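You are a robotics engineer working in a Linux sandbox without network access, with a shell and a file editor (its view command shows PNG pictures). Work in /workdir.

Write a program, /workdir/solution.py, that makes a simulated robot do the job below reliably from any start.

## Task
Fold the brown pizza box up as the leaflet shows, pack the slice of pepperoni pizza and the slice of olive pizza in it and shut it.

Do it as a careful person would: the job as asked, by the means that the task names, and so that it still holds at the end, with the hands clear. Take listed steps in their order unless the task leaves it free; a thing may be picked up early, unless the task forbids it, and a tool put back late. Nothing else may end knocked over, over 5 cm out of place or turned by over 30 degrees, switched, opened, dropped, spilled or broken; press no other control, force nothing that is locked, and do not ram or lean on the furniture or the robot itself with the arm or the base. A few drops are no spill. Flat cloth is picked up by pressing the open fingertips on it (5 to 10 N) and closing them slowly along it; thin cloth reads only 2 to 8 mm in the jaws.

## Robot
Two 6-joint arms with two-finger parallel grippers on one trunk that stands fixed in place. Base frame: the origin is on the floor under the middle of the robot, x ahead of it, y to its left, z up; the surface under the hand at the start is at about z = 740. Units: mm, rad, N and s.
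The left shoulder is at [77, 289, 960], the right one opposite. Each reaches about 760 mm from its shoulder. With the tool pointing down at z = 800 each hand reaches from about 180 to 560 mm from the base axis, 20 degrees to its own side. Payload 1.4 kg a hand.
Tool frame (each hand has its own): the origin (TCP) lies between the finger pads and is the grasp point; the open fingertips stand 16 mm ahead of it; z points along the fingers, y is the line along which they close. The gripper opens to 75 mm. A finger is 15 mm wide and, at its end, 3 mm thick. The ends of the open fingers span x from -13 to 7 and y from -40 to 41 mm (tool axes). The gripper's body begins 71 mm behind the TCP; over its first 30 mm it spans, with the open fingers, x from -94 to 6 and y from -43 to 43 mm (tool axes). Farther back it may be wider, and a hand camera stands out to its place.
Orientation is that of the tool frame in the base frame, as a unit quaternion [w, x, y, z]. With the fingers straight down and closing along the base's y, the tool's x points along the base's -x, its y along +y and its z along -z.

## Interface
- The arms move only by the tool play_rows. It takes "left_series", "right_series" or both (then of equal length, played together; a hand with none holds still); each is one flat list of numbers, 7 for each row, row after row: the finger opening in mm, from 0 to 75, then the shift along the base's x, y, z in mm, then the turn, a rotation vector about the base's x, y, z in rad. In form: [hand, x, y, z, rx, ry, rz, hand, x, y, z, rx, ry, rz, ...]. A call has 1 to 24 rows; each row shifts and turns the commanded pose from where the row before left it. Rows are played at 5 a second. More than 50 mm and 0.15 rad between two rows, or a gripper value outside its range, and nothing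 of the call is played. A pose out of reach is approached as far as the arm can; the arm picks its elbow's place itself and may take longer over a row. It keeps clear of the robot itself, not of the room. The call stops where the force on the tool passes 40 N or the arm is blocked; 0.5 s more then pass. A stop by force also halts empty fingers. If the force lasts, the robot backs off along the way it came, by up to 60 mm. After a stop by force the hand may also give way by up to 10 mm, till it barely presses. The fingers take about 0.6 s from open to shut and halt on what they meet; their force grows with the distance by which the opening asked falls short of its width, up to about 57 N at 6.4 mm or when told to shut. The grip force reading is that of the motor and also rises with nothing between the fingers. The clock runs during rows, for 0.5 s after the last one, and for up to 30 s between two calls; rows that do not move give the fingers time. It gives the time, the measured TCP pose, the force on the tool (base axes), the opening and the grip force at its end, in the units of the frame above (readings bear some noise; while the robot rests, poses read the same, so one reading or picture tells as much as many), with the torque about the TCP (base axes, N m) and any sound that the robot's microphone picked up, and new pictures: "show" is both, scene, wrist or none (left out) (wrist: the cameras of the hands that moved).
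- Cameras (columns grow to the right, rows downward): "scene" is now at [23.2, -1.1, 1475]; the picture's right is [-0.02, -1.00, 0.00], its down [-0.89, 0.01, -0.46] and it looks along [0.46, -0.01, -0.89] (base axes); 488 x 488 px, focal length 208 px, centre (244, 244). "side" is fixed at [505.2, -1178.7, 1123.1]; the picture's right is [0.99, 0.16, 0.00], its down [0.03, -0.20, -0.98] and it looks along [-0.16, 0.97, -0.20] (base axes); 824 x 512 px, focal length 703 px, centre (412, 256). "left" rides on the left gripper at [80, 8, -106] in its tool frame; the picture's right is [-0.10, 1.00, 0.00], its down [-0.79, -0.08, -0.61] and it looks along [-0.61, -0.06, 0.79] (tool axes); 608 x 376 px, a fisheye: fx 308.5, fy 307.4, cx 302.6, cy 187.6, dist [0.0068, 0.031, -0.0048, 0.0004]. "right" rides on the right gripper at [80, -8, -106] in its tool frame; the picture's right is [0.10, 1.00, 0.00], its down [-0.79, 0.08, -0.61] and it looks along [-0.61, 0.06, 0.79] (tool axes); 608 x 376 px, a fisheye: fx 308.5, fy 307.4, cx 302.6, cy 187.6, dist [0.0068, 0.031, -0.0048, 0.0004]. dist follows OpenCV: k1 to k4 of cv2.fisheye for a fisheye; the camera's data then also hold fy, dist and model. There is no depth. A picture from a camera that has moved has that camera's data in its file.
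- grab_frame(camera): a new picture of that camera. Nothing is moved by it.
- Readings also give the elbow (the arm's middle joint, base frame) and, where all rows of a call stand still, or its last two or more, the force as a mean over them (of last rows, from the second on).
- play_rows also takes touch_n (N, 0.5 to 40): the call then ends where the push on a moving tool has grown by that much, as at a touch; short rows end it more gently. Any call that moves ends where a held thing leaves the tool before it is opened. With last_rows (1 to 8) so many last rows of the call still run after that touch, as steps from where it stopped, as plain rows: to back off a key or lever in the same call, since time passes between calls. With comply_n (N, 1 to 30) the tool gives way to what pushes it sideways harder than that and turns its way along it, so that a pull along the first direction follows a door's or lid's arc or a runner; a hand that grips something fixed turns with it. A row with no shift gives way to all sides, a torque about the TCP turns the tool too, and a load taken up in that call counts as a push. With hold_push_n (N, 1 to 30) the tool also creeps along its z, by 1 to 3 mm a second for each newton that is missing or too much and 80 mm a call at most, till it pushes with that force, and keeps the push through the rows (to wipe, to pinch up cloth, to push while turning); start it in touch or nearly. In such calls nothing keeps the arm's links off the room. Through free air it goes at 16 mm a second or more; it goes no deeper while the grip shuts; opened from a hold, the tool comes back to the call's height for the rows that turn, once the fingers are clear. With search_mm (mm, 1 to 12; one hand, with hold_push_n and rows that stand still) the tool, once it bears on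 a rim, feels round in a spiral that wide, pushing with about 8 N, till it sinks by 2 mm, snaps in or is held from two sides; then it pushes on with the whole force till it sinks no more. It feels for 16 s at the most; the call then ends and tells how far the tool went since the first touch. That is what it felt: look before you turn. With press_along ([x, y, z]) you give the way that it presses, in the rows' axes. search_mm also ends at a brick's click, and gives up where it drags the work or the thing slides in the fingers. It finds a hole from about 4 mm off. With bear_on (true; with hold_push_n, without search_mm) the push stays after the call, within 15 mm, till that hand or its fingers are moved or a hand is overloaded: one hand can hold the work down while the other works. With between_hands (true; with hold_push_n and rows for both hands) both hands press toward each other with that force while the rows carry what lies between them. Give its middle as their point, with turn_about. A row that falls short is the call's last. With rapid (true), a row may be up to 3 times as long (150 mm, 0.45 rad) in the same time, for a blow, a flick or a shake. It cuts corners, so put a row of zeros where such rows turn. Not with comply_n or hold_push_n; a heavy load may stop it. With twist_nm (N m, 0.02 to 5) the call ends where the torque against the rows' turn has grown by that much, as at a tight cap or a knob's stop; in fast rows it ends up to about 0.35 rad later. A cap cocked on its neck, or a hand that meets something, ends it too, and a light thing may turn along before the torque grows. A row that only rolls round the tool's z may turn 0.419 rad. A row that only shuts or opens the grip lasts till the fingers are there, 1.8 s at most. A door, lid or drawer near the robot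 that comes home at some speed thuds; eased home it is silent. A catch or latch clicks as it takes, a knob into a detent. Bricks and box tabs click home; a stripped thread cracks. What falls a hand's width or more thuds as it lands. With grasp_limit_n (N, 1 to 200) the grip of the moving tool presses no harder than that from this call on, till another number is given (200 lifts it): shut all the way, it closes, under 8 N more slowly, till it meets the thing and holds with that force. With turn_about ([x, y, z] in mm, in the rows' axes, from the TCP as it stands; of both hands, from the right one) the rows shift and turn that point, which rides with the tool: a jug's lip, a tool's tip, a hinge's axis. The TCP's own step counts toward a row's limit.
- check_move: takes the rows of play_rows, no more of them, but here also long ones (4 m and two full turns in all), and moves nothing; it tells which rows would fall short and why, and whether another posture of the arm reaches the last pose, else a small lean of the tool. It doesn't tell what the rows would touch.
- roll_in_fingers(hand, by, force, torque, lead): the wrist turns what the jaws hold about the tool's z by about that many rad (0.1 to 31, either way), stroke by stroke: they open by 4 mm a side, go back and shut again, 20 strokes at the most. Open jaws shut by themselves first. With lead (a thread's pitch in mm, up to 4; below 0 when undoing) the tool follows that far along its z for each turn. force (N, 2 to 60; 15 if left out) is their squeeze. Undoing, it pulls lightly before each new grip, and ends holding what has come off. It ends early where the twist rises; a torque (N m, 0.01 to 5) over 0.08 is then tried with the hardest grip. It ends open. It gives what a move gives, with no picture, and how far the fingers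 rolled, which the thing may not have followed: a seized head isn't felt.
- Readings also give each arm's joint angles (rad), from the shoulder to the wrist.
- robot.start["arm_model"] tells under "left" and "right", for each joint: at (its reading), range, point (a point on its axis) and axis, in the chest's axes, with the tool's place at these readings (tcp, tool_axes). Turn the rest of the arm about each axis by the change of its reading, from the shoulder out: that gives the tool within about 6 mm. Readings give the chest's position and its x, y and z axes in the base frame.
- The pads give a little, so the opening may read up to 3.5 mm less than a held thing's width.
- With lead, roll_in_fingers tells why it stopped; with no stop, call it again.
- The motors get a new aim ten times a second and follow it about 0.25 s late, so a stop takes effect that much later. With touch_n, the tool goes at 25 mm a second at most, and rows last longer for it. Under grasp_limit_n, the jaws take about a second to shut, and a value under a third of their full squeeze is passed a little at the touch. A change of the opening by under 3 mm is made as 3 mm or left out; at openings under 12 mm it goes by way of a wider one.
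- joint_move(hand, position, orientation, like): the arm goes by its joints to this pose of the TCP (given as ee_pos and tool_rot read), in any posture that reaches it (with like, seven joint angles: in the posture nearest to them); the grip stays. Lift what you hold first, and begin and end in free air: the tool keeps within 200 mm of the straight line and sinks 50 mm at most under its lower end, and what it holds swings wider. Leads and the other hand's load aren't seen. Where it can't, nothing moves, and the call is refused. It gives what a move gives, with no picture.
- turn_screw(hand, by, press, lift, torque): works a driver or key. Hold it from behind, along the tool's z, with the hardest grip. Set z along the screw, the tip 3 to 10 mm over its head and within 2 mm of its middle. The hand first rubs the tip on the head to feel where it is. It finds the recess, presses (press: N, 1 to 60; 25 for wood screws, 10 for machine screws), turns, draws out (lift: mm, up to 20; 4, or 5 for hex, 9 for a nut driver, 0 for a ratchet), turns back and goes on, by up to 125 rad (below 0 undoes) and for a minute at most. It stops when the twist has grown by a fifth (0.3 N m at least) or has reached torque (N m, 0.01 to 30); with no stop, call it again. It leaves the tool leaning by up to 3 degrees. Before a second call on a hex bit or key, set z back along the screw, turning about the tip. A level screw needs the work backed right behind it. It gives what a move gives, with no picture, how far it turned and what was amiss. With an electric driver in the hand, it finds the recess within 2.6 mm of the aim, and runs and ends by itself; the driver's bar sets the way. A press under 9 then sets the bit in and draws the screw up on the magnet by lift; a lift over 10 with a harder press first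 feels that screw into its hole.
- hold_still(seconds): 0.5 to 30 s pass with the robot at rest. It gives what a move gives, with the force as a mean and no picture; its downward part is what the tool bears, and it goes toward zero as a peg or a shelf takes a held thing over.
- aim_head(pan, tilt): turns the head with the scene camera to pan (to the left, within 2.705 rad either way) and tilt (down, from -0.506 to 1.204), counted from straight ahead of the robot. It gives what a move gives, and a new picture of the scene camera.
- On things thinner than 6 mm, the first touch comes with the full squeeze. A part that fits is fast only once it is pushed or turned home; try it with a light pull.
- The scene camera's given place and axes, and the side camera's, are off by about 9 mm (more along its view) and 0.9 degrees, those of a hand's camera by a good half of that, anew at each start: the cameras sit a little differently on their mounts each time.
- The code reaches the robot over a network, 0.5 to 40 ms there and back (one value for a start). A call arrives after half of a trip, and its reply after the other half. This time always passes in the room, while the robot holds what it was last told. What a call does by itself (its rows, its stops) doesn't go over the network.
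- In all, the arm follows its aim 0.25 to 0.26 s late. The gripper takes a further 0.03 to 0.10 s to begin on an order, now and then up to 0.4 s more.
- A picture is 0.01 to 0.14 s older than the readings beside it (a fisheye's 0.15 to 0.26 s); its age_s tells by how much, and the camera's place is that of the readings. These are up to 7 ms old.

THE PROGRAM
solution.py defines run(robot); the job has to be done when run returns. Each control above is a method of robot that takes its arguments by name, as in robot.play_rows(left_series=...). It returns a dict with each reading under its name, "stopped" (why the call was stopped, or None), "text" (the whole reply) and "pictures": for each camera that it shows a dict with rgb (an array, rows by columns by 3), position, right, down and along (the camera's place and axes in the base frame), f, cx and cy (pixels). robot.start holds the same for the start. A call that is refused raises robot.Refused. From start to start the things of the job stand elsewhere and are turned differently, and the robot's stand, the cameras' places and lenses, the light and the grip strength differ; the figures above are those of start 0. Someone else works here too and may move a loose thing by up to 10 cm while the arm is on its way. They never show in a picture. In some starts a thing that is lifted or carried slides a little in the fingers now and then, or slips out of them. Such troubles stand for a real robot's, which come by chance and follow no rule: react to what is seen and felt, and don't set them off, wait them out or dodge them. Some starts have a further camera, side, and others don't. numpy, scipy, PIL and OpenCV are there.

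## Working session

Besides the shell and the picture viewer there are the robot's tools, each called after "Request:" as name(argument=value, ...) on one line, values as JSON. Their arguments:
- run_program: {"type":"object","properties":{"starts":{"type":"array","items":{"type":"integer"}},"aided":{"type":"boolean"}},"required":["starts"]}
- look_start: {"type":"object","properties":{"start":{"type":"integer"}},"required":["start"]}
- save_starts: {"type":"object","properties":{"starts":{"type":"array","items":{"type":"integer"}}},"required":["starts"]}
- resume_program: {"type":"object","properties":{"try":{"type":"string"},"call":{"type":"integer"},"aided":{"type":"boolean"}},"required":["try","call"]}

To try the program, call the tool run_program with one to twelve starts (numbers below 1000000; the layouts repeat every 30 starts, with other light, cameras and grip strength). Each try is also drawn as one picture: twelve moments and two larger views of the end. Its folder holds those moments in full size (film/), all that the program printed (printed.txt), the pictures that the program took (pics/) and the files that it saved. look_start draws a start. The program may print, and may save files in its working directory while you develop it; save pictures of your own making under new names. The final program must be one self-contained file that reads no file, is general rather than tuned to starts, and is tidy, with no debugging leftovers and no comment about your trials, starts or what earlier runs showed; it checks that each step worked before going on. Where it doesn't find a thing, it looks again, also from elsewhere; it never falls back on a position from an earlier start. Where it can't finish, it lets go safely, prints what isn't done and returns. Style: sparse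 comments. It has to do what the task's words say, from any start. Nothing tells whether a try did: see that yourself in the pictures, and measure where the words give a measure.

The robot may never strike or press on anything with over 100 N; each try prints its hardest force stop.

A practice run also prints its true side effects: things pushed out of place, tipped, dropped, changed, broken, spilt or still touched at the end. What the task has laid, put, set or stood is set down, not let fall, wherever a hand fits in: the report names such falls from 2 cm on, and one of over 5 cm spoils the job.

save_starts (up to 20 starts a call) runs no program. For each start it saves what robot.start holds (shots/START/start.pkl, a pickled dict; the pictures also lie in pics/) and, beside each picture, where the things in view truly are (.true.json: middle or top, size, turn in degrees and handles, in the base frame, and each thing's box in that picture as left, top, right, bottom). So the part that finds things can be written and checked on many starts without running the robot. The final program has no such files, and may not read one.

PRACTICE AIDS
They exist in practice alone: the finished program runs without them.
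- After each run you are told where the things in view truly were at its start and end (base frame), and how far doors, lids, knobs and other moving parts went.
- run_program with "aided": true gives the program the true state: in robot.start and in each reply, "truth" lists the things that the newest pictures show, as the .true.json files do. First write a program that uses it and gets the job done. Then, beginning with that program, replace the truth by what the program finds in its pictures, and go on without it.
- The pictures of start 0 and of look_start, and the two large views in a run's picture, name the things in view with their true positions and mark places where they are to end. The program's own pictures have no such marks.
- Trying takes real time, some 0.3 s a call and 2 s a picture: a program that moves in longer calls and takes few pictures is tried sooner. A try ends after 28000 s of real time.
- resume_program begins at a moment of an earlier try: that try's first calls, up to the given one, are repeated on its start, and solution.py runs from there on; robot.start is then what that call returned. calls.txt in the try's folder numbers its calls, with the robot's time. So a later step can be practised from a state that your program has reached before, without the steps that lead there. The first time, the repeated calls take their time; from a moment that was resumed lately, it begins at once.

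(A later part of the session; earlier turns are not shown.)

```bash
        v.rec=dict(n=r.n,cam=camera,pic=pic,x=s.box.x.copy(),cov=s.box.cov.astype('f8'),arms={k:(a.q,a.drift,a.width) for k,a in s.arms.items()},live=r.live,A=dict(r.A),place=r.place(),offset=s.offset,T={k:t for k,t in r.T.items() if 'pizza box ' not in k or 'leaflet' in k},by=[x.name for x in traceback.extract_stack()[-5:-1]],hinges=None)
        pickle.dump(v.rec,open(f'v/{r.n:04d}.pkl','wb'));return v
    def track(s,view,hinges=()):
        view.rec['hinges']=hinges;pickle.dump(view.rec,open(f'v/{view.rec["n"]:04d}.pkl','wb'))
        ok=super().track(view,hinges);r=s.robot;o=f'  L{r.n} {view.name[0]} {"ok" if ok else "NO"}';t=r.place();bad=False
        if t is not None and s.offset is not None:
            e=(s.box.place-t-s.offset)*vec(1,1,57.3);o+=f' e{e}'
            if np.abs(e*vec(1,1,2)).max()>5:
                bad=True
                if RESCUE: s.box.adopt(np.r_[t+s.offset,s.box.folds,view.rec['x'][17:]],s.box.cov)
        for h,v in r.live.items():
            d=s.box.angle(h)-v
            if h in hinges or abs(d)>4: o+=f' {short(h)}={v:.0f}{d:+.0f}'
            if abs(d)>4:
                bad|=h in hinges
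                if RESCUE: s.box.expect(h,v,1.5)
        print(o,'BAD' if bad else '');return ok or RESCUE
    def survey(s):
        ok=super().survey();r=s.robot;t=r.place()
        if t is not None: s.offset=s.box.place-t;print('  offset',s.offset*vec(1,1,57.3))
        print('  box',s.box.place*vec(1,1,57.3),'board',s.board*vec(1,1,57.3),'leaflet',s.things['leaflet'][0],'edge',s.edge[0][0].round(),s.edge[1]);return ok
    def prepare(s,*a,**k):
        t=time.process_time();o=super().prepare(*a,**k);n=len(o)//2
        print('  plan',s.box.place*vec(1,1,57.3),*[f'{x.side[0]}:{type(w).__name__}'+','.join(f'{k[:3]}{np.round(v)}' for k,v in vars(w).items() if k in('offset','flip','pitch','along','lean','heading','twist','grip','berth','cost')) for x,w in zip(o[:n],o[n:])],f'{time.process_time()-t:.0f}s');return o
    def carry(s,arm,way,path):
        print('  carry',arm.side[0],getattr(way,'wall','drag'),path[0]*vec(1,1,57.3),path[-1]*vec(1,1,57.3));super().carry(arm,way,path)
    def let_go(s):
        print('! FAILED',*traceback.format_exc().strip().split('\n')[-1:],[f'{x.name}:{x.lineno}' for x in traceback.extract_tb(__import__('sys').exc_info()[2])])
        if STRICT: raise Abort('failed')
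        super().let_go()
def flat(o): return {k:v for k,v in vars(o).items() if k not in('robot','arms','left','right','box','chain','planner')}
def run(robot):
    spy=Spy(robot);first=0;key=tuple(robot.start['left_joint angles'])+tuple(robot.start['right_joint angles'])+(robot.start['clock'],)
    if robot.start['clock']>1:
        import glob
        C=[pickle.load(open(f,'rb')) for f in glob.glob('/workdir/runs/*/ck*.key')];_,run_,k=min((np.abs(np.array(c[0])-key).sum(),c[1],c[2]) for c in C)
        f=[f for f in glob.glob('/workdir/runs/*/ck*.key') if pickle.load(open(f,'rb'))[1:]==(run_,k)][0]
        spy.n,first,spy.start,spy.A,D=pickle.load(open(f[:-3]+'pkl','rb'));job=Dev(spy);print('RESUMED',f)
        for o,d in zip((job,job.left,job.right,job.box),D): vars(o).update(d)
    else: job=Dev(spy)
    spy.job=job;uid=time.time()
    try:
        for i,step in enumerate(job.steps()):
            if i<first: continue
            if i>=LAST: break
            if i>first:
                job.left.wait(1);job.play();r=spy.last
                pickle.dump((tuple(r['left_joint angles'])+tuple(r['right_joint angles'])+(r['clock'],),uid,i),open(f'ck{i}.key','wb'))
                pickle.dump((spy.n,i,dict(spy.start,pictures={k:dict(p,rgb=p['rgb'][:2,:2]) for k,p in spy.start['pictures'].items()}),spy.A,[flat(o) for o in(job,job.left,job.right,job.box)]),open(f'ck{i}.pkl','wb'))
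            print(f'STEP {i} call {spy.n} {spy.clock:.0f}s cpu{time.process_time():.0f}',step[0]);job.achieve(*step)
        for a in job.arms.values(): job.park(a)
        print('END done',spy.n,spy.clock)
    except Exception as e:
        print('END',spy.n,repr(e),[f'{x.name}:{x.lineno}' for x in traceback.extract_tb(e.__traceback__)][1:])
    spy.grab_frame(camera='scene');print('FINAL',' '.join(f'{short(h)}={v:.0f}' for h,v in {**spy.A,**spy.live}.items()))
E
cat > dev/mk.sh <<'E'
#!/bin/bash
# usage: mk.sh 'STRICT=1;RESCUE=1;LAST=99'
cd /workdir; { echo "import os;os.environ['OPENBLAS_NUM_THREADS']='1'"; for f in src/[a-y]_*.py dev/harness.py; do cat $f; echo; echo; done; echo "STRICT=1;RESCUE=1;LAST=99;$1"; } > solution.py; python3 -c "import solution"
E
cat > dev/dry.py <<'E'
"""Kinematic dry run: vision replaced by expectations."""
import sys,os,pickle;sys.path.insert(0,'/workdir');os.makedirs('/tmp/dry',exist_ok=True);os.chdir('/tmp/dry');open('log.txt','w')
import solution as S,numpy as np,traceback,time
W=pickle.load(open('/workdir/dev/worlds2.pkl','rb'))
class Mock:
    class Refused(Exception): pass
    n=rows=0
    def reply(s,cam=None):
        r={'stopped':None,'text':'','clock':1.0,'pictures':{},'heard':'click'};s.n+=1
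        for n,a in s.job.arms.items(): r.update({n+'_joint angles':np.insert(a.q_plan,2,0),n+'_width':max(a.opening,s.w),n+'_force':[0,0,0],n+'_grip_force':0})
        if cam: r['pictures'][cam]=s.start['pictures'][cam]
        return r
    def play_rows(s,**k): s.rows+=max(len(v)//7 for n,v in k.items() if 'series' in n);return s.reply()
    def grab_frame(s,camera): return s.reply(camera)
for k in map(int,sys.argv[1:]):
    w=W[k];m=Mock();m.w=2;m.start=pickle.load(open(f'/workdir/shots/{k}/start.pkl','rb'));j=m.job=S.Job(m);t0=time.time()
    S.Tracker.update=S.Tracker.see_fingertips=S.Job.track=lambda *a,**k:1
    S.find_box=lambda *a:(w['box'].copy(),1);S.find_board=lambda *a:(w['board'],1);S.find_leaflet=lambda *a:(w['leaflet'],1);S.find_table_edge=lambda *a:w['edges'][0]
    S.find_slice=lambda v,kind,*a:(w['slices'][S.KINDS.index(kind)],1)
    rake=j.rake;j.rake=lambda a,kind:(rake(a,kind),w['slices'][S.KINDS.index(kind)].__setitem__(slice(2),w['board'][:2]))
    car=j.carry;nc=[];j.carry=lambda *a:(nc.append(i),car(*a))
    def lg(): raise
    j.let_go=lg
    try:
        for i,st in enumerate(j.steps()): m.w=43 if 'pack' in st[0] else 2;j.achieve(*st)
        print(k,'ok',m.n,m.rows,nc,round(time.time()-t0),flush=True)
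    except S.Failed as e: print(k,'step',i,e,[f'{x.name}:{x.lineno}' for x in traceback.extract_tb(e.__traceback__)][-5:],flush=True)
E
dev/mk.sh && export OMP_NUM_THREADS=1 && (timeout 500 python3 dev/dry.py 22 3 21 & timeout 500 python3 dev/dry.py 0 15 16; wait)
```

```text
0 step 13 pack the slices ['<module>:25', 'achieve:1974']
22 step 13 pack the slices ['<module>:25', 'achieve:1974']
3 step 0 the right camera can't get near ['<module>:25', 'achieve:1973', 'achieve:1970', 'survey:1536', 'viewpoint:1507']
21 step 0 the right camera can't get near ['<module>:25', 'achieve:1973', 'achieve:1970', 'survey:1536', 'viewpoint:1507']
15 step 13 pack the slices ['<module>:25', 'achieve:1974']
16 step 13 pack the slices ['<module>:25', 'achieve:1974']
```

```bash
cd /workdir && ls && wc -l src/*.py dev/*.py && cat src/g_job.py
```

```text
dev
exp
old
pics
runs
shots
solution.py
src
start0
   242 src/a_geo.py
   146 src/b_arm.py
   168 src/c_find.py
   237 src/c_track.py
   161 src/d_rig.py
   369 src/e_moves.py
   138 src/f_plan.py
   525 src/g_job.py
    12 dev/an1.py
    34 dev/an2.py
    14 dev/an3.py
     8 dev/an4.py
    28 dev/an5.py
    29 dev/an6.py
     5 dev/cams.py
    27 dev/dry.py
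    24 dev/geo.py
    99 dev/harness.py
    37 dev/kin.py
    17 dev/lay.py
    12 dev/ld.py
    18 dev/mont.py
    13 dev/ortho.py
    19 dev/ortho2.py
     7 dev/sub.py
    18 dev/t1.py
    38 dev/t2.py
     7 dev/t3.py
    19 dev/t4.py
    21 dev/t5.py
     6 dev/t6.py
    23 dev/t7.py
    85 dev/vis0.py
  2606 total
KINDS = "pepperoni", "olive"


class Job(Rig):
    """The steps of the job; each looks first, acts, and tells whether it has worked."""

    def __init__(self, robot):
        super().__init__(robot)
        self.planner = Planner(self)
        self.walls, self.slices, self.berths, self.board = [], {}, {}, None

    def look(self, arm, *hinges):
        arm.wait(2)
        self.play()
        return self.track(self.picture(arm.side), hinges)

    def track(self, view, hinges=()):
        return self.box.update(view) > 0.5

    def viewpoint(self, arm, spot, place=None, unlike=(), distances=(110, 160)):
        """Bring a hand's camera over a spot, in a posture near the present one or unlike some."""
        ways = Viewer.ways(spot, distances)
        marks, q = self.planner.rate(arm, ways, self.box.place if place is None else place)
        marks += np.minimum(self.room(arm, q[:, 0]), 0) * 3
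        if len(unlike):
            marks += 12 * np.min([norm((q[:, 0] - old) * vec(1, 1, 1, 1, 2, 0.6), axis=1)
                                  for old in unlike], 0)
        else:
            marks -= 3 * norm(q[:, 0] - arm.q, axis=1)
        if marks.max() < -60:
            raise Failed(f"the {arm.side} camera can't get near")
        self.visit(arm, ways[marks.argmax()].pose, place)
        arm.wait(2)
        self.play()

    def inspect(self, arm, spot, *hinges):
        tried = []
        for _ in range(3):
            self.viewpoint(arm, spot, unlike=tried)
            if self.track(self.picture(arm.side), hinges):
                return
            tried.append(arm.q)
        raise Failed("the box can't be made out")

    def survey(self):
        for arm in self.arms.values():
            arm.opening = 75
            self.park(arm)
        scene = self.picture("scene")
        self.box.x[:3], mark = find_box(scene, self.box.folds)
        self.box.x[2] = wrap(self.box.x[2])
        self.box.update(scene)
        self.note_surroundings([scene])
        views = []
        for arm in sorted(self.arms.values(), key=lambda arm: -arm.sign * self.box.place[1]):
            tried = []
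            spots = sorted(grid([0], (-110, -30, 50, 130, 210), [0]),
                           key=lambda spot: norm(placed(self.box.place, spot[None]) - arm.chain.foot))
            for spot in (spots[0], spots[3], spots[1], spots[2], spots[0], spots[1]):
                self.viewpoint(arm, spot, unlike=tried, distances=(90, 140) if tried else (190,))
                view = self.picture(arm.side)
                self.box.see_fingertips(view)
                hint = None if tried else find_box(self.box.aim(view), self.box.folds, self.box.place)[0]
                self.box.update(view, hint)
                tried.append(arm.q)
                views.append(view)
            self.park(arm)
        self.note_surroundings([self.box.aim(scene), *views])
        return True

    def note_surroundings(self, views):
        middle = vec(*self.box.place[:2], TABLE)
        self.board, _ = find_board(views[0], self.box.frames())
        leaflet, _ = find_leaflet(views)
        self.things.update(board=board_block(self.board), leaflet=leaflet_block(leaflet))
        nearest = min((p + PANELS[name][3] @ r.T)[:, 0].min() for name, (p, r) in self.box.frames().items())
        self.edge = find_table_edge(views, middle, -X, middle[0] - nearest - 10)

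    def prepare(self, *roles, enough=-7, teams=None):
        """Choose the hands and ways for a step, and first slide the box to where they reach."""
        for _ in range(4):
            _, arms, ways, carry = self.planner.choose(roles, self.walls, enough, teams)
            if not arms:
                break
            if not carry:
                self.park(self.other(arms[-1]))
                return *arms, *ways
            self.carry(*carry)
            enough -= 8
        raise Failed("the hands find no room")

    def carry(self, arm, way, path):
        self.park(self.other(arm))
        if self.walls:
            self.pinch(arm, way, way.wall, 14)
            hold = way.pose(16)
        else:
            self.visit(arm, way.pose(72))
            self.move(arm, way.pose(12), step=12)
            self.move(arm, way.pose(2, -8 * Z), rows=4)
            ahead = unit(vec(*(path[-1] - path[0])[:2], 0)) @ turn(Z, path[0, 2])
            hold = way.pose(2, 2.5 * ahead - 8 * Z)
        for place in path[1:]:
            self.move(arm, hold, place, step=10)
        self.settle(arm, 3)
        self.box.x[:3] = path[-1]
        self.box.loosen(5 if self.walls else 20)
        arm.withdraw(62, max(arm.opening, 45))
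        self.look(arm)

    def pinch(self, arm, way, wall, height):
        self.visit(arm, way.pose(72, 45, wall=wall, aside=6))
        self.look(arm)
        aside = 0 if wall == "front" else 24 * np.cos(rad(self.box.angle(wall)))
        self.move(arm, way.pose(66, 45, wall=wall, aside=aside))
        self.settle(arm, 2.5)
        self.move(arm, way.pose(height, 45, wall=wall, aside=aside / 2), step=10)
        self.settle(arm)
        self.move(arm, way.pose(height, wall=wall), rows=5)
        arm.wait(3)
        self.play(grasp_limit_n=8)
        arm.wait(2)
        self.play(grasp_limit_n=30)
        self.box.loosen(2)
        self.box.expect(wall, 88, 3)

    def crease(self, hinge, length, top, enough):
        arm, way = self.prepare(Creaser.ways(hinge))
        self.visit(arm, way.pose(0, 75, 60, 75))
        for _ in range(6):
            self.look(arm, hinge)
            if self.box.angle(hinge) > enough:
                return True
            if self.planner.rate(arm, [way], self.box.place)[0][0] < -30 - way.cost:
                break
            reached = self.stroke(arm, way, length, self.box.angle(hinge), top)
            self.box.expect(hinge, 0.58 * (reached - 16), 12)
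            self.box.loosen(4)
            self.move(arm, way.pose(0, 75, 60, 75), step=15)
        return False

    def stroke(self, arm, way, length, angle, top):
        """Roll the panel up by its gripped edge or, once it is steep, sweep it over."""
        def put(*where, rows=1, step=30, **forces):
            self.move(arm, way.pose(*where, **forces), rows=rows, step=step)

        out, up = length * upward(angle)[1:]
        back, start, lean = min(70 - out, 44 if top < 160 else 48), 5.5 if angle < 4 else 1, 0
        put(start, 75, back, 62)
        put(start, 75, back, 16, step=10)
        self.settle(arm)
        put(start, 75, back, 7, step=6)
        put(start, 75, back, 5 if angle < 4 else 3, press=18, share=0, rows=3)
        width, reached = back + out, angle
        if angle < 30:
            for i, opening in enumerate(np.arange(72, width - 17, -3)):
                put(start * max(0.4, 1 - i / 11), max(opening, width - 2), back - min(i + 1, 2),
                    opening=opening, press=18, share=0, rows=1 + (opening < width + 4))
            self.play(grasp_limit_n=9)
            width, back = arm.width, np.clip(arm.width + 1 - out, back - 10, back + 5)
        elif angle < 45:
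            put(0, width, back, press=23, rows=3)
            self.play(grasp_limit_n=9)
        if angle < 45:
            put(0, width, back, opening=width - 9, press=23, pull=2)
            arm.wait(3)
            while lean < 31 and reached < top:
                reached += 3
                _, x, z = back * Y + length * upward(reached)
                width = np.sqrt(x * x + z * z - up * up)
                lean = deg(np.arctan2(z, x) - np.arctan2(up, width))
                put(-lean, width - 1, back, opening=width - 8, press=23, roll=min(270, lean * 15), pull=3)
            self.play(grasp_limit_n=16 if angle < 20 else 11)
        if reached - lean > 36:
            for reached in (*np.arange(reached + 8, top, 8), top):
                reach = min(0.62 * length, 0.545 * back / np.sin(rad(max(reached, 92) - 33)))
                _, x, z = back * Y + reach * upward(reached) - 2 * upward(reached + 90) - CARD / 2 * Z
                over = reached > 115
                lean = min(33, lean + 8, deg(np.arctan2(z, x)) if over else 33)
                width = max((np.hypot(x, z) - 2) * over, (back * Y + length * upward(reached)) @ upward(lean))
                put(-lean, min(width, 75), back, press=23, roll=np.interp(reached, [100, 160], [250, -60]), pull=3)
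            arm.wait(2)
            self.play(grasp_limit_n=14)
            put(-25, back + 5, back, press=15, roll=100, rows=3)
            put(-12, 72, back, press=12, rows=3)
        arm.line(opening=75, rows=3)
        arm.withdraw(22)
        put(0, 75, back, 66, step=15)
        return reached

    def fold_ear(self, hinge):
        arm, holder, way, hold = self.prepare(Sweeper.ways(hinge, self.box.folds), Presser.ways(hinge),
                                              enough=-16)
        side, corner = PANELS[hinge][0], PANELS[hinge][1] * vec(0.6, 1, 0) + 20 * Z
        self.visit(holder, hold.pose.off(60 * Z))
        self.move(holder, hold.pose.off(16 * Z), step=15)
        self.move(holder, hold.pose.off(0), step=6)
        self.move(holder, hold.pose, rows=3)
        self.play(grasp_limit_n=10)
        self.box.loosen(1.5)
        start = self.box.angle(hinge) - 12
        self.visit(arm, way.hover(start).off(15 * Z, 75))
        self.look(arm, side, hinge)
        way.frame = panel_frames(None, self.box.folds)[side]
        self.move(arm, way.hover(start), rows=4)
        self.move(arm, way.pose(start).off(6 * hinge[1] * X), step=10)
        self.settle(arm, 2.5)
        for angle in np.linspace(start, EAR_FOLD, 18):
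            self.move(arm, way.pose(angle, np.interp(angle - start, [10, 26], [0, 1.4])))
        arm.wait(2)
        self.play()
        for angle in np.linspace(EAR_FOLD - 20, 80, 4):
            self.move(arm, way.pose(angle, 0))
        arm.shift(75 * Z)
        self.play()
        holder.withdraw(0)
        holder.shift(70 * Z)
        self.box.expect(hinge, 84, 10)
        self.box.expect(side, self.box.angle(side) - 4, 5)
        self.box.loosen(2)
        self.park(holder)
        self.inspect(arm, corner, side, hinge)
        return self.box.angle(hinge) > 68

    def roll_front(self):
        arm, holder, way, hold = self.prepare(Roller.ways(), SideHolder.ways(), enough=-14)
        self.pinch(holder, hold, ("side", -1), 8)
        spin = turn(Z, self.box.place[2])
        self.inspect(arm, vec(0, -120, 0))
        holder.shift(20 * Z, push=0.5 * Z, step=6)
        self.settle(holder)
        self.visit(arm, way.under(-212, 55))
        for y, z in ((-203, 7), (-199, 4)):
            self.move(arm, way.under(y, z), step=8)
            self.settle(arm, 1)
        self.move(arm, way.under(-187, 5, Y), step=4)
        self.play()
        holder.shift(-24 * Z, push=spin @ vec(0, -1, -20), rows=8)
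        self.move(arm, way.under(-185, 13, (0, 2.5, 2)), rows=8)
        for angle in range(10, 91, 5):
            self.move(arm, way.raising(angle))
        self.play()
        for hinge, angle in (("front", 89), ("top", 10), ("inner", 7), (("front ear", 1), 90), (("front ear", -1), 90)):
            self.box.expect(hinge, angle, 4)
        self.box.loosen(3)
        self.look(holder, "front")
        if self.box.angle("front") < 70:
            raise Failed("the front wall stayed down")
        self.move(arm, way.rolling(10, 7, 33, -32, 3.5, 48), rows=8)
        holder.line(push=spin @ vec(0, -3, -20), rows=8)
        for top in (15, 25, 35, 45):
            self.move(arm, way.rolling(top, 13, 32, -38, 5, 48), rows=3)
        self.play(grasp_limit_n=25)
        self.move(arm, way.rolling(46, 16, 32, -38, (0, 0, -7)), rows=4)
        holder.line(push=-10 * Z, rows=4)
        self.play()
        holder.withdraw(65, 35)
        self.play()
        self.box.expect("top", 46, 6)
        self.box.expect("inner", 16, 4)
        self.box.loosen(2)
        self.pinch(holder, hold, ("side", 1), 8)
        holder.shift(-4 * Z, push=spin @ vec(0, -3, -20), rows=4)
        self.look(arm)
        for angle in range(70, 161, 10):
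            self.move(arm, way.rolled(angle), rows=3)
            arm.wait(1)
        self.play(grasp_limit_n=25)
        for squeeze in (4, 8, 12, 20):
            self.move(arm, way.rolling(97, 65, 39, -1, (0, 1, -1), squeeze=squeeze), rows=2)
            arm.wait(3)
        self.play(grasp_limit_n=50)
        for limit in (20, 8, 5, 3, 1):
            arm.line(opening=0, push=-5 * Z, rows=2)
            arm.wait(4)
            self.play(grasp_limit_n=limit)
        arm.withdraw(62, 35)
        self.play(grasp_limit_n=20)
        self.park(arm)
        holder.withdraw(65, 35)
        self.play()
        for hinge in ("front", ("side", 1), ("side", -1), ("front ear", 1), ("front ear", -1)):
            self.box.expect(hinge, 90, 1.5)
        for hinge in ("top", "inner"):
            self.box.expect(hinge, 90, 0.1)
        self.box.loosen(3)
        self.inspect(holder, vec(0, -40, 20), "front")
        return self.box.angle("front") > 82

    def latch(self):
        arm, way = self.prepare(Latcher.ways())
        self.visit(arm, way.ridge(35).off(0, 75))
        self.look(arm)
        self.move(arm, way.ridge(15), rows=4)
        self.settle(arm, 1)
        self.move(arm, way.ridge(1), step=5)
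        self.move(arm, way.ridge(0, 22), rows=12)
        arm.wait(2)
        self.play()
        arm.withdraw(40)
        self.play()
        self.box.loosen(2)
        return self.clicks >= 2

    def raise_back(self):
        arm, holder, way, hold = self.prepare(Lifter.ways(), Tilter.ways(), enough=-10)
        self.visit(holder, hold.grip().off(55 * Z, 45))
        self.look(holder)
        self.move(holder, hold.grip().off(0, 45), step=10)
        self.settle(holder)
        self.move(holder, hold.grip(), rows=5)
        holder.wait(3)
        self.play(grasp_limit_n=8)
        holder.wait(2)
        self.move(holder, hold.grip(9, 5), rows=5)
        self.play(grasp_limit_n=40)
        self.visit(arm, way.under(365, 50))
        self.move(arm, way.under(335, 8), step=8)
        self.settle(arm)
        self.move(arm, way.under(306, 8), step=6)
        self.play()
        self.move(holder, hold.grip(0, 15), rows=5)
        self.move(arm, way.under(300, 35), rows=5)
        for angle in range(15, 91, 5):
            self.move(arm, way.raising(angle))
        self.play()
        self.box.expect("back", 89, 4)
        self.box.expect("lid", 10, 4)
        self.box.loosen(2)
        self.look(holder)
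        for angle in range(85, 21, -5):
            self.move(arm, way.raising(angle).off(0))
        arm.withdraw(45)
        self.play()
        holder.withdraw(50, 40)
        self.box.expect("back", 42, 10)
        self.box.expect("lid", 0, 4)
        self.park(arm)
        self.inspect(holder, vec(0, 40, 40), "back")
        return self.box.angle("back") > 25

    def hand_for(self, place):
        return min(self.arms.values(), key=lambda arm: norm(arm.chain.foot[:2] - place[:2]))

    def find_slices(self):
        arm = self.hand_for(self.board)
        self.park(self.other(arm))
        self.viewpoint(arm, 20 * Z, self.board, distances=(160, 200))
        view = self.picture(arm.side)
        for kind in KINDS:
            if kind not in self.berths:
                place, mark = find_slice(view, kind, BOARD[2], self.board, 220)
                self.slices[kind] = place
        return True

    def pack(self):
        self.find_slices()
        arm, grips = self.hand_for(self.board), Server.ways()
        marks = {kind: self.planner.rate(arm, grips, place)[0] for kind, place in self.slices.items()
                 if kind not in self.berths}
        kind = max(marks, key=lambda kind: marks[kind].max())
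        if marks[kind].max() < -9:
            self.rake(arm, kind)
            return False
        ways = []
        for berth in BERTHS:
            others = list(self.berths.values())
            if others and norm(others[0][:2] + berth[:2]) > 10:
                continue
            for grip, mark in zip(grips, marks[kind]):
                if mark > -14:
                    ways.append(Server(*grip.grip, berth))
                    ways[-1].cost = 5 * bool(others and others[0][2] == berth[2]) - mark
        _, way = self.prepare(ways, enough=-10, teams=[(arm,)])
        self.visit(arm, way.pose(np.zeros(3), 85, 70), self.slices[kind])
        arm.wait(2)
        self.play()
        place, mark = find_slice(self.picture(arm.side), kind, BOARD[2], self.slices[kind], 120)
        self.move(arm, way.pose(np.zeros(3), 40, 70), place, step=15)
        self.settle(arm, 2)
        self.move(arm, way.pose(np.zeros(3), BOARD[2], 64), place, step=6)
        self.settle(arm, 1)
        arm.line(opening=54)
        arm.line(opening=0)
        arm.wait(8)
        self.play(grasp_limit_n=4)
        self.move(arm, way.pose(np.zeros(3), 85, 0), place, step=12)
        self.play()
        self.visit(arm, way.pose(way.berth, 85, 0))
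        self.look(arm)
        self.move(arm, way.pose(way.berth, 60, 0), step=12)
        self.settle(arm, 2)
        self.move(arm, way.pose(way.berth, 12, 0), step=10)
        self.move(arm, way.pose(way.berth, CARD, 0), step=4)
        self.settle(arm, 1)
        arm.line(opening=arm.width + 12)
        arm.wait(4)
        self.play()
        self.move(arm, way.pose(way.berth, 85, arm.opening), step=12)
        self.berths[kind] = way.berth
        self.box.loosen(2)
        self.look(arm)
        return len(self.berths) == len(KINDS)

    def rake(self, arm, kind):
        place = self.slices[kind]
        middle = placed(place, vec(0, 12, 0)[None])[0]
        away = middle - arm.chain.foot
        frame = vec(*middle[:2], np.arctan2(away[1], away[0]))
        spin = turn(Z, frame[2])
        rim = (placed(place, slice_pattern(kind)[0]) - middle) @ spin
        beyond = rim[np.abs(rim[:, 1]) < 20, 0].max() + 28
        pull = (vec(*self.board[:2], TABLE) - middle) @ spin - 30 * X
        ways = [Raker(beyond, pull, pitch) for pitch in range(15, 56, 5)]
        way = ways[self.planner.rate(arm, ways, frame)[0].argmax()]
        self.visit(arm, way.pose(0, 70), frame)
        self.move(arm, way.pose(0, 17), frame, step=8)
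        self.settle(arm, 1)
        self.move(arm, way.pose(1, 17), frame, step=6)
        arm.shift(spin @ vec(8, 0, 8))
        arm.shift(50 * Z)
        self.play()

    def shut(self):
        arm, tucker, way, tuck = self.prepare(Lowerer.ways(), Tucker.ways(), enough=-10)
        self.inspect(tucker, vec(0, 0, 40), "back")
        self.visit(tucker, tuck.holding().off(45 * upward(50, -1)))
        self.move(tucker, tuck.holding().off(10 * upward(50, -1)), step=10)
        self.settle(tucker, 1)
        self.move(tucker, tuck.holding().off(0), step=4)
        self.move(tucker, tuck.holding(), rows=4)
        self.play(grasp_limit_n=30)
        start = max(22, self.box.angle("back") - 20)
        self.visit(arm, way.raising(start).off(45 * upward(55)))
        for angle in np.linspace(start, 90, 15):
            self.move(arm, way.raising(angle), step=18)
        for angle in range(12, 61, 4):
            self.move(arm, way.lowering(angle))
        self.play()
        tucker.withdraw(0)
        self.move(tucker, tuck.holding().off(vec(0, -60, 4)), step=15)
        self.play()
        self.box.expect("back", 90.5, 0.5)
        self.box.expect("lid", 57, 4)
        self.box.loosen(3)
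        self.visit(tucker, tuck.tucking(57, 55, 0).off(vec(0, -15, 40), 75))
        self.look(tucker, "lid", "flap")
        lid, flap = self.box.angle("lid"), self.box.angle("flap")
        self.move(tucker, tuck.tucking(lid, flap, 0).off(25 * Z), rows=3)
        self.move(tucker, tuck.tucking(lid, flap - 14, 0), step=8)
        self.settle(tucker)
        for step in ((lid, flap + 6, 0.5), (lid + 3, flap + 16, 1.3)):
            self.move(tucker, tuck.tucking(*step), rows=3)
        self.play(grasp_limit_n=20)
        self.move(arm, way.lowering(60).off(vec(0, 25, 30)))
        self.move(arm, way.backing().off(vec(0, 15, 50)))
        self.move(arm, way.backing().off(8 * Y), step=12)
        self.settle(arm)
        self.move(arm, way.backing(), step=4)
        self.play()
        for lid, flap, force in ((64, 80, 2.5), (68, 92, 3.6), (72, 104, 4.5), (76, 104, 4.5), (79, 101, 4)):
            self.move(tucker, tuck.tucking(lid, flap, force), rows=3)
            self.move(arm, way.backing(force * np.sin(rad(lid + flap - 90))), rows=3)
            self.insist(arm, tucker)
        self.move(tucker, tuck.tucking(79, 101, 0).off(vec(0, -10, 3)), rows=3)
        self.move(arm, way.backing(), rows=3)
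        self.move(tucker, tuck.pressing(55).off(-20 * Y, 34))
        self.move(tucker, tuck.pressing(50), rows=3)
        self.move(tucker, tuck.pressing(28), step=8)
        self.move(tucker, tuck.pressing(0, 3), step=5)
        self.insist(tucker)
        tucker.withdraw(50)
        self.move(arm, way.backing().off(20 * Y))
        arm.shift(50 * Z)
        self.play()
        for hinge in ("back", "lid", "flap"):
            self.box.expect(hinge, 90, 2)
        self.box.loosen(3)
        self.park(arm)
        self.inspect(tucker, vec(0, -40, 50), "lid")
        return self.box.angle("back") + self.box.angle("lid") > 176

    def let_go(self):
        for arm in self.arms.values():
            arm.rows = []
        for arm in self.arms.values():
            if self.room(arm, arm.q) < -5:
                arm.withdraw(65, min(75, arm.width + 25))
                self.play(grasp_limit_n=20)

    def achieve(self, what, tries, step, *details):
        for _ in range(tries):
            try:
                if step(*details):
                    return
            except Failed:
                self.let_go()
        raise Failed(what)

    def make_room(self):
        self.prepare(Roller.ways(), SideHolder.ways(), enough=-11)
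        return True

    def raise_side(self):
        sides = [hinge for hinge in (("side", 1), ("side", -1)) if hinge not in self.walls]
        hinge = max(sides, key=lambda side: self.planner.choose([Creaser.ways(side)])[0])
        if self.crease(hinge, 48.2, 142, 72):
            self.walls.append(hinge)
        return len(self.walls) == 2

    def steps(self):
        yield "find the things", 2, self.survey
        yield "raise the side walls", 6, self.raise_side
        yield "make room for the front wall", 2, self.make_room
        for name in ("front ear", "back ear"):
            for sign in (1, -1):
                yield f"fold a {name} in", 4, self.fold_ear, (name, sign)
        yield "roll the front wall over", 3, self.roll_front
        yield "press its tabs home", 3, self.latch
        for sign in (1, -1):
            yield "raise a wing of the lid", 3, self.crease, ("wing", sign), 38, 180, 85
        yield "raise the flap", 3, self.crease, "flap", 39, 115, 48
        yield "raise the back wall", 3, self.raise_back
        yield "pack the slices", 8, self.pack
        yield "shut the lid", 4, self.shut
```

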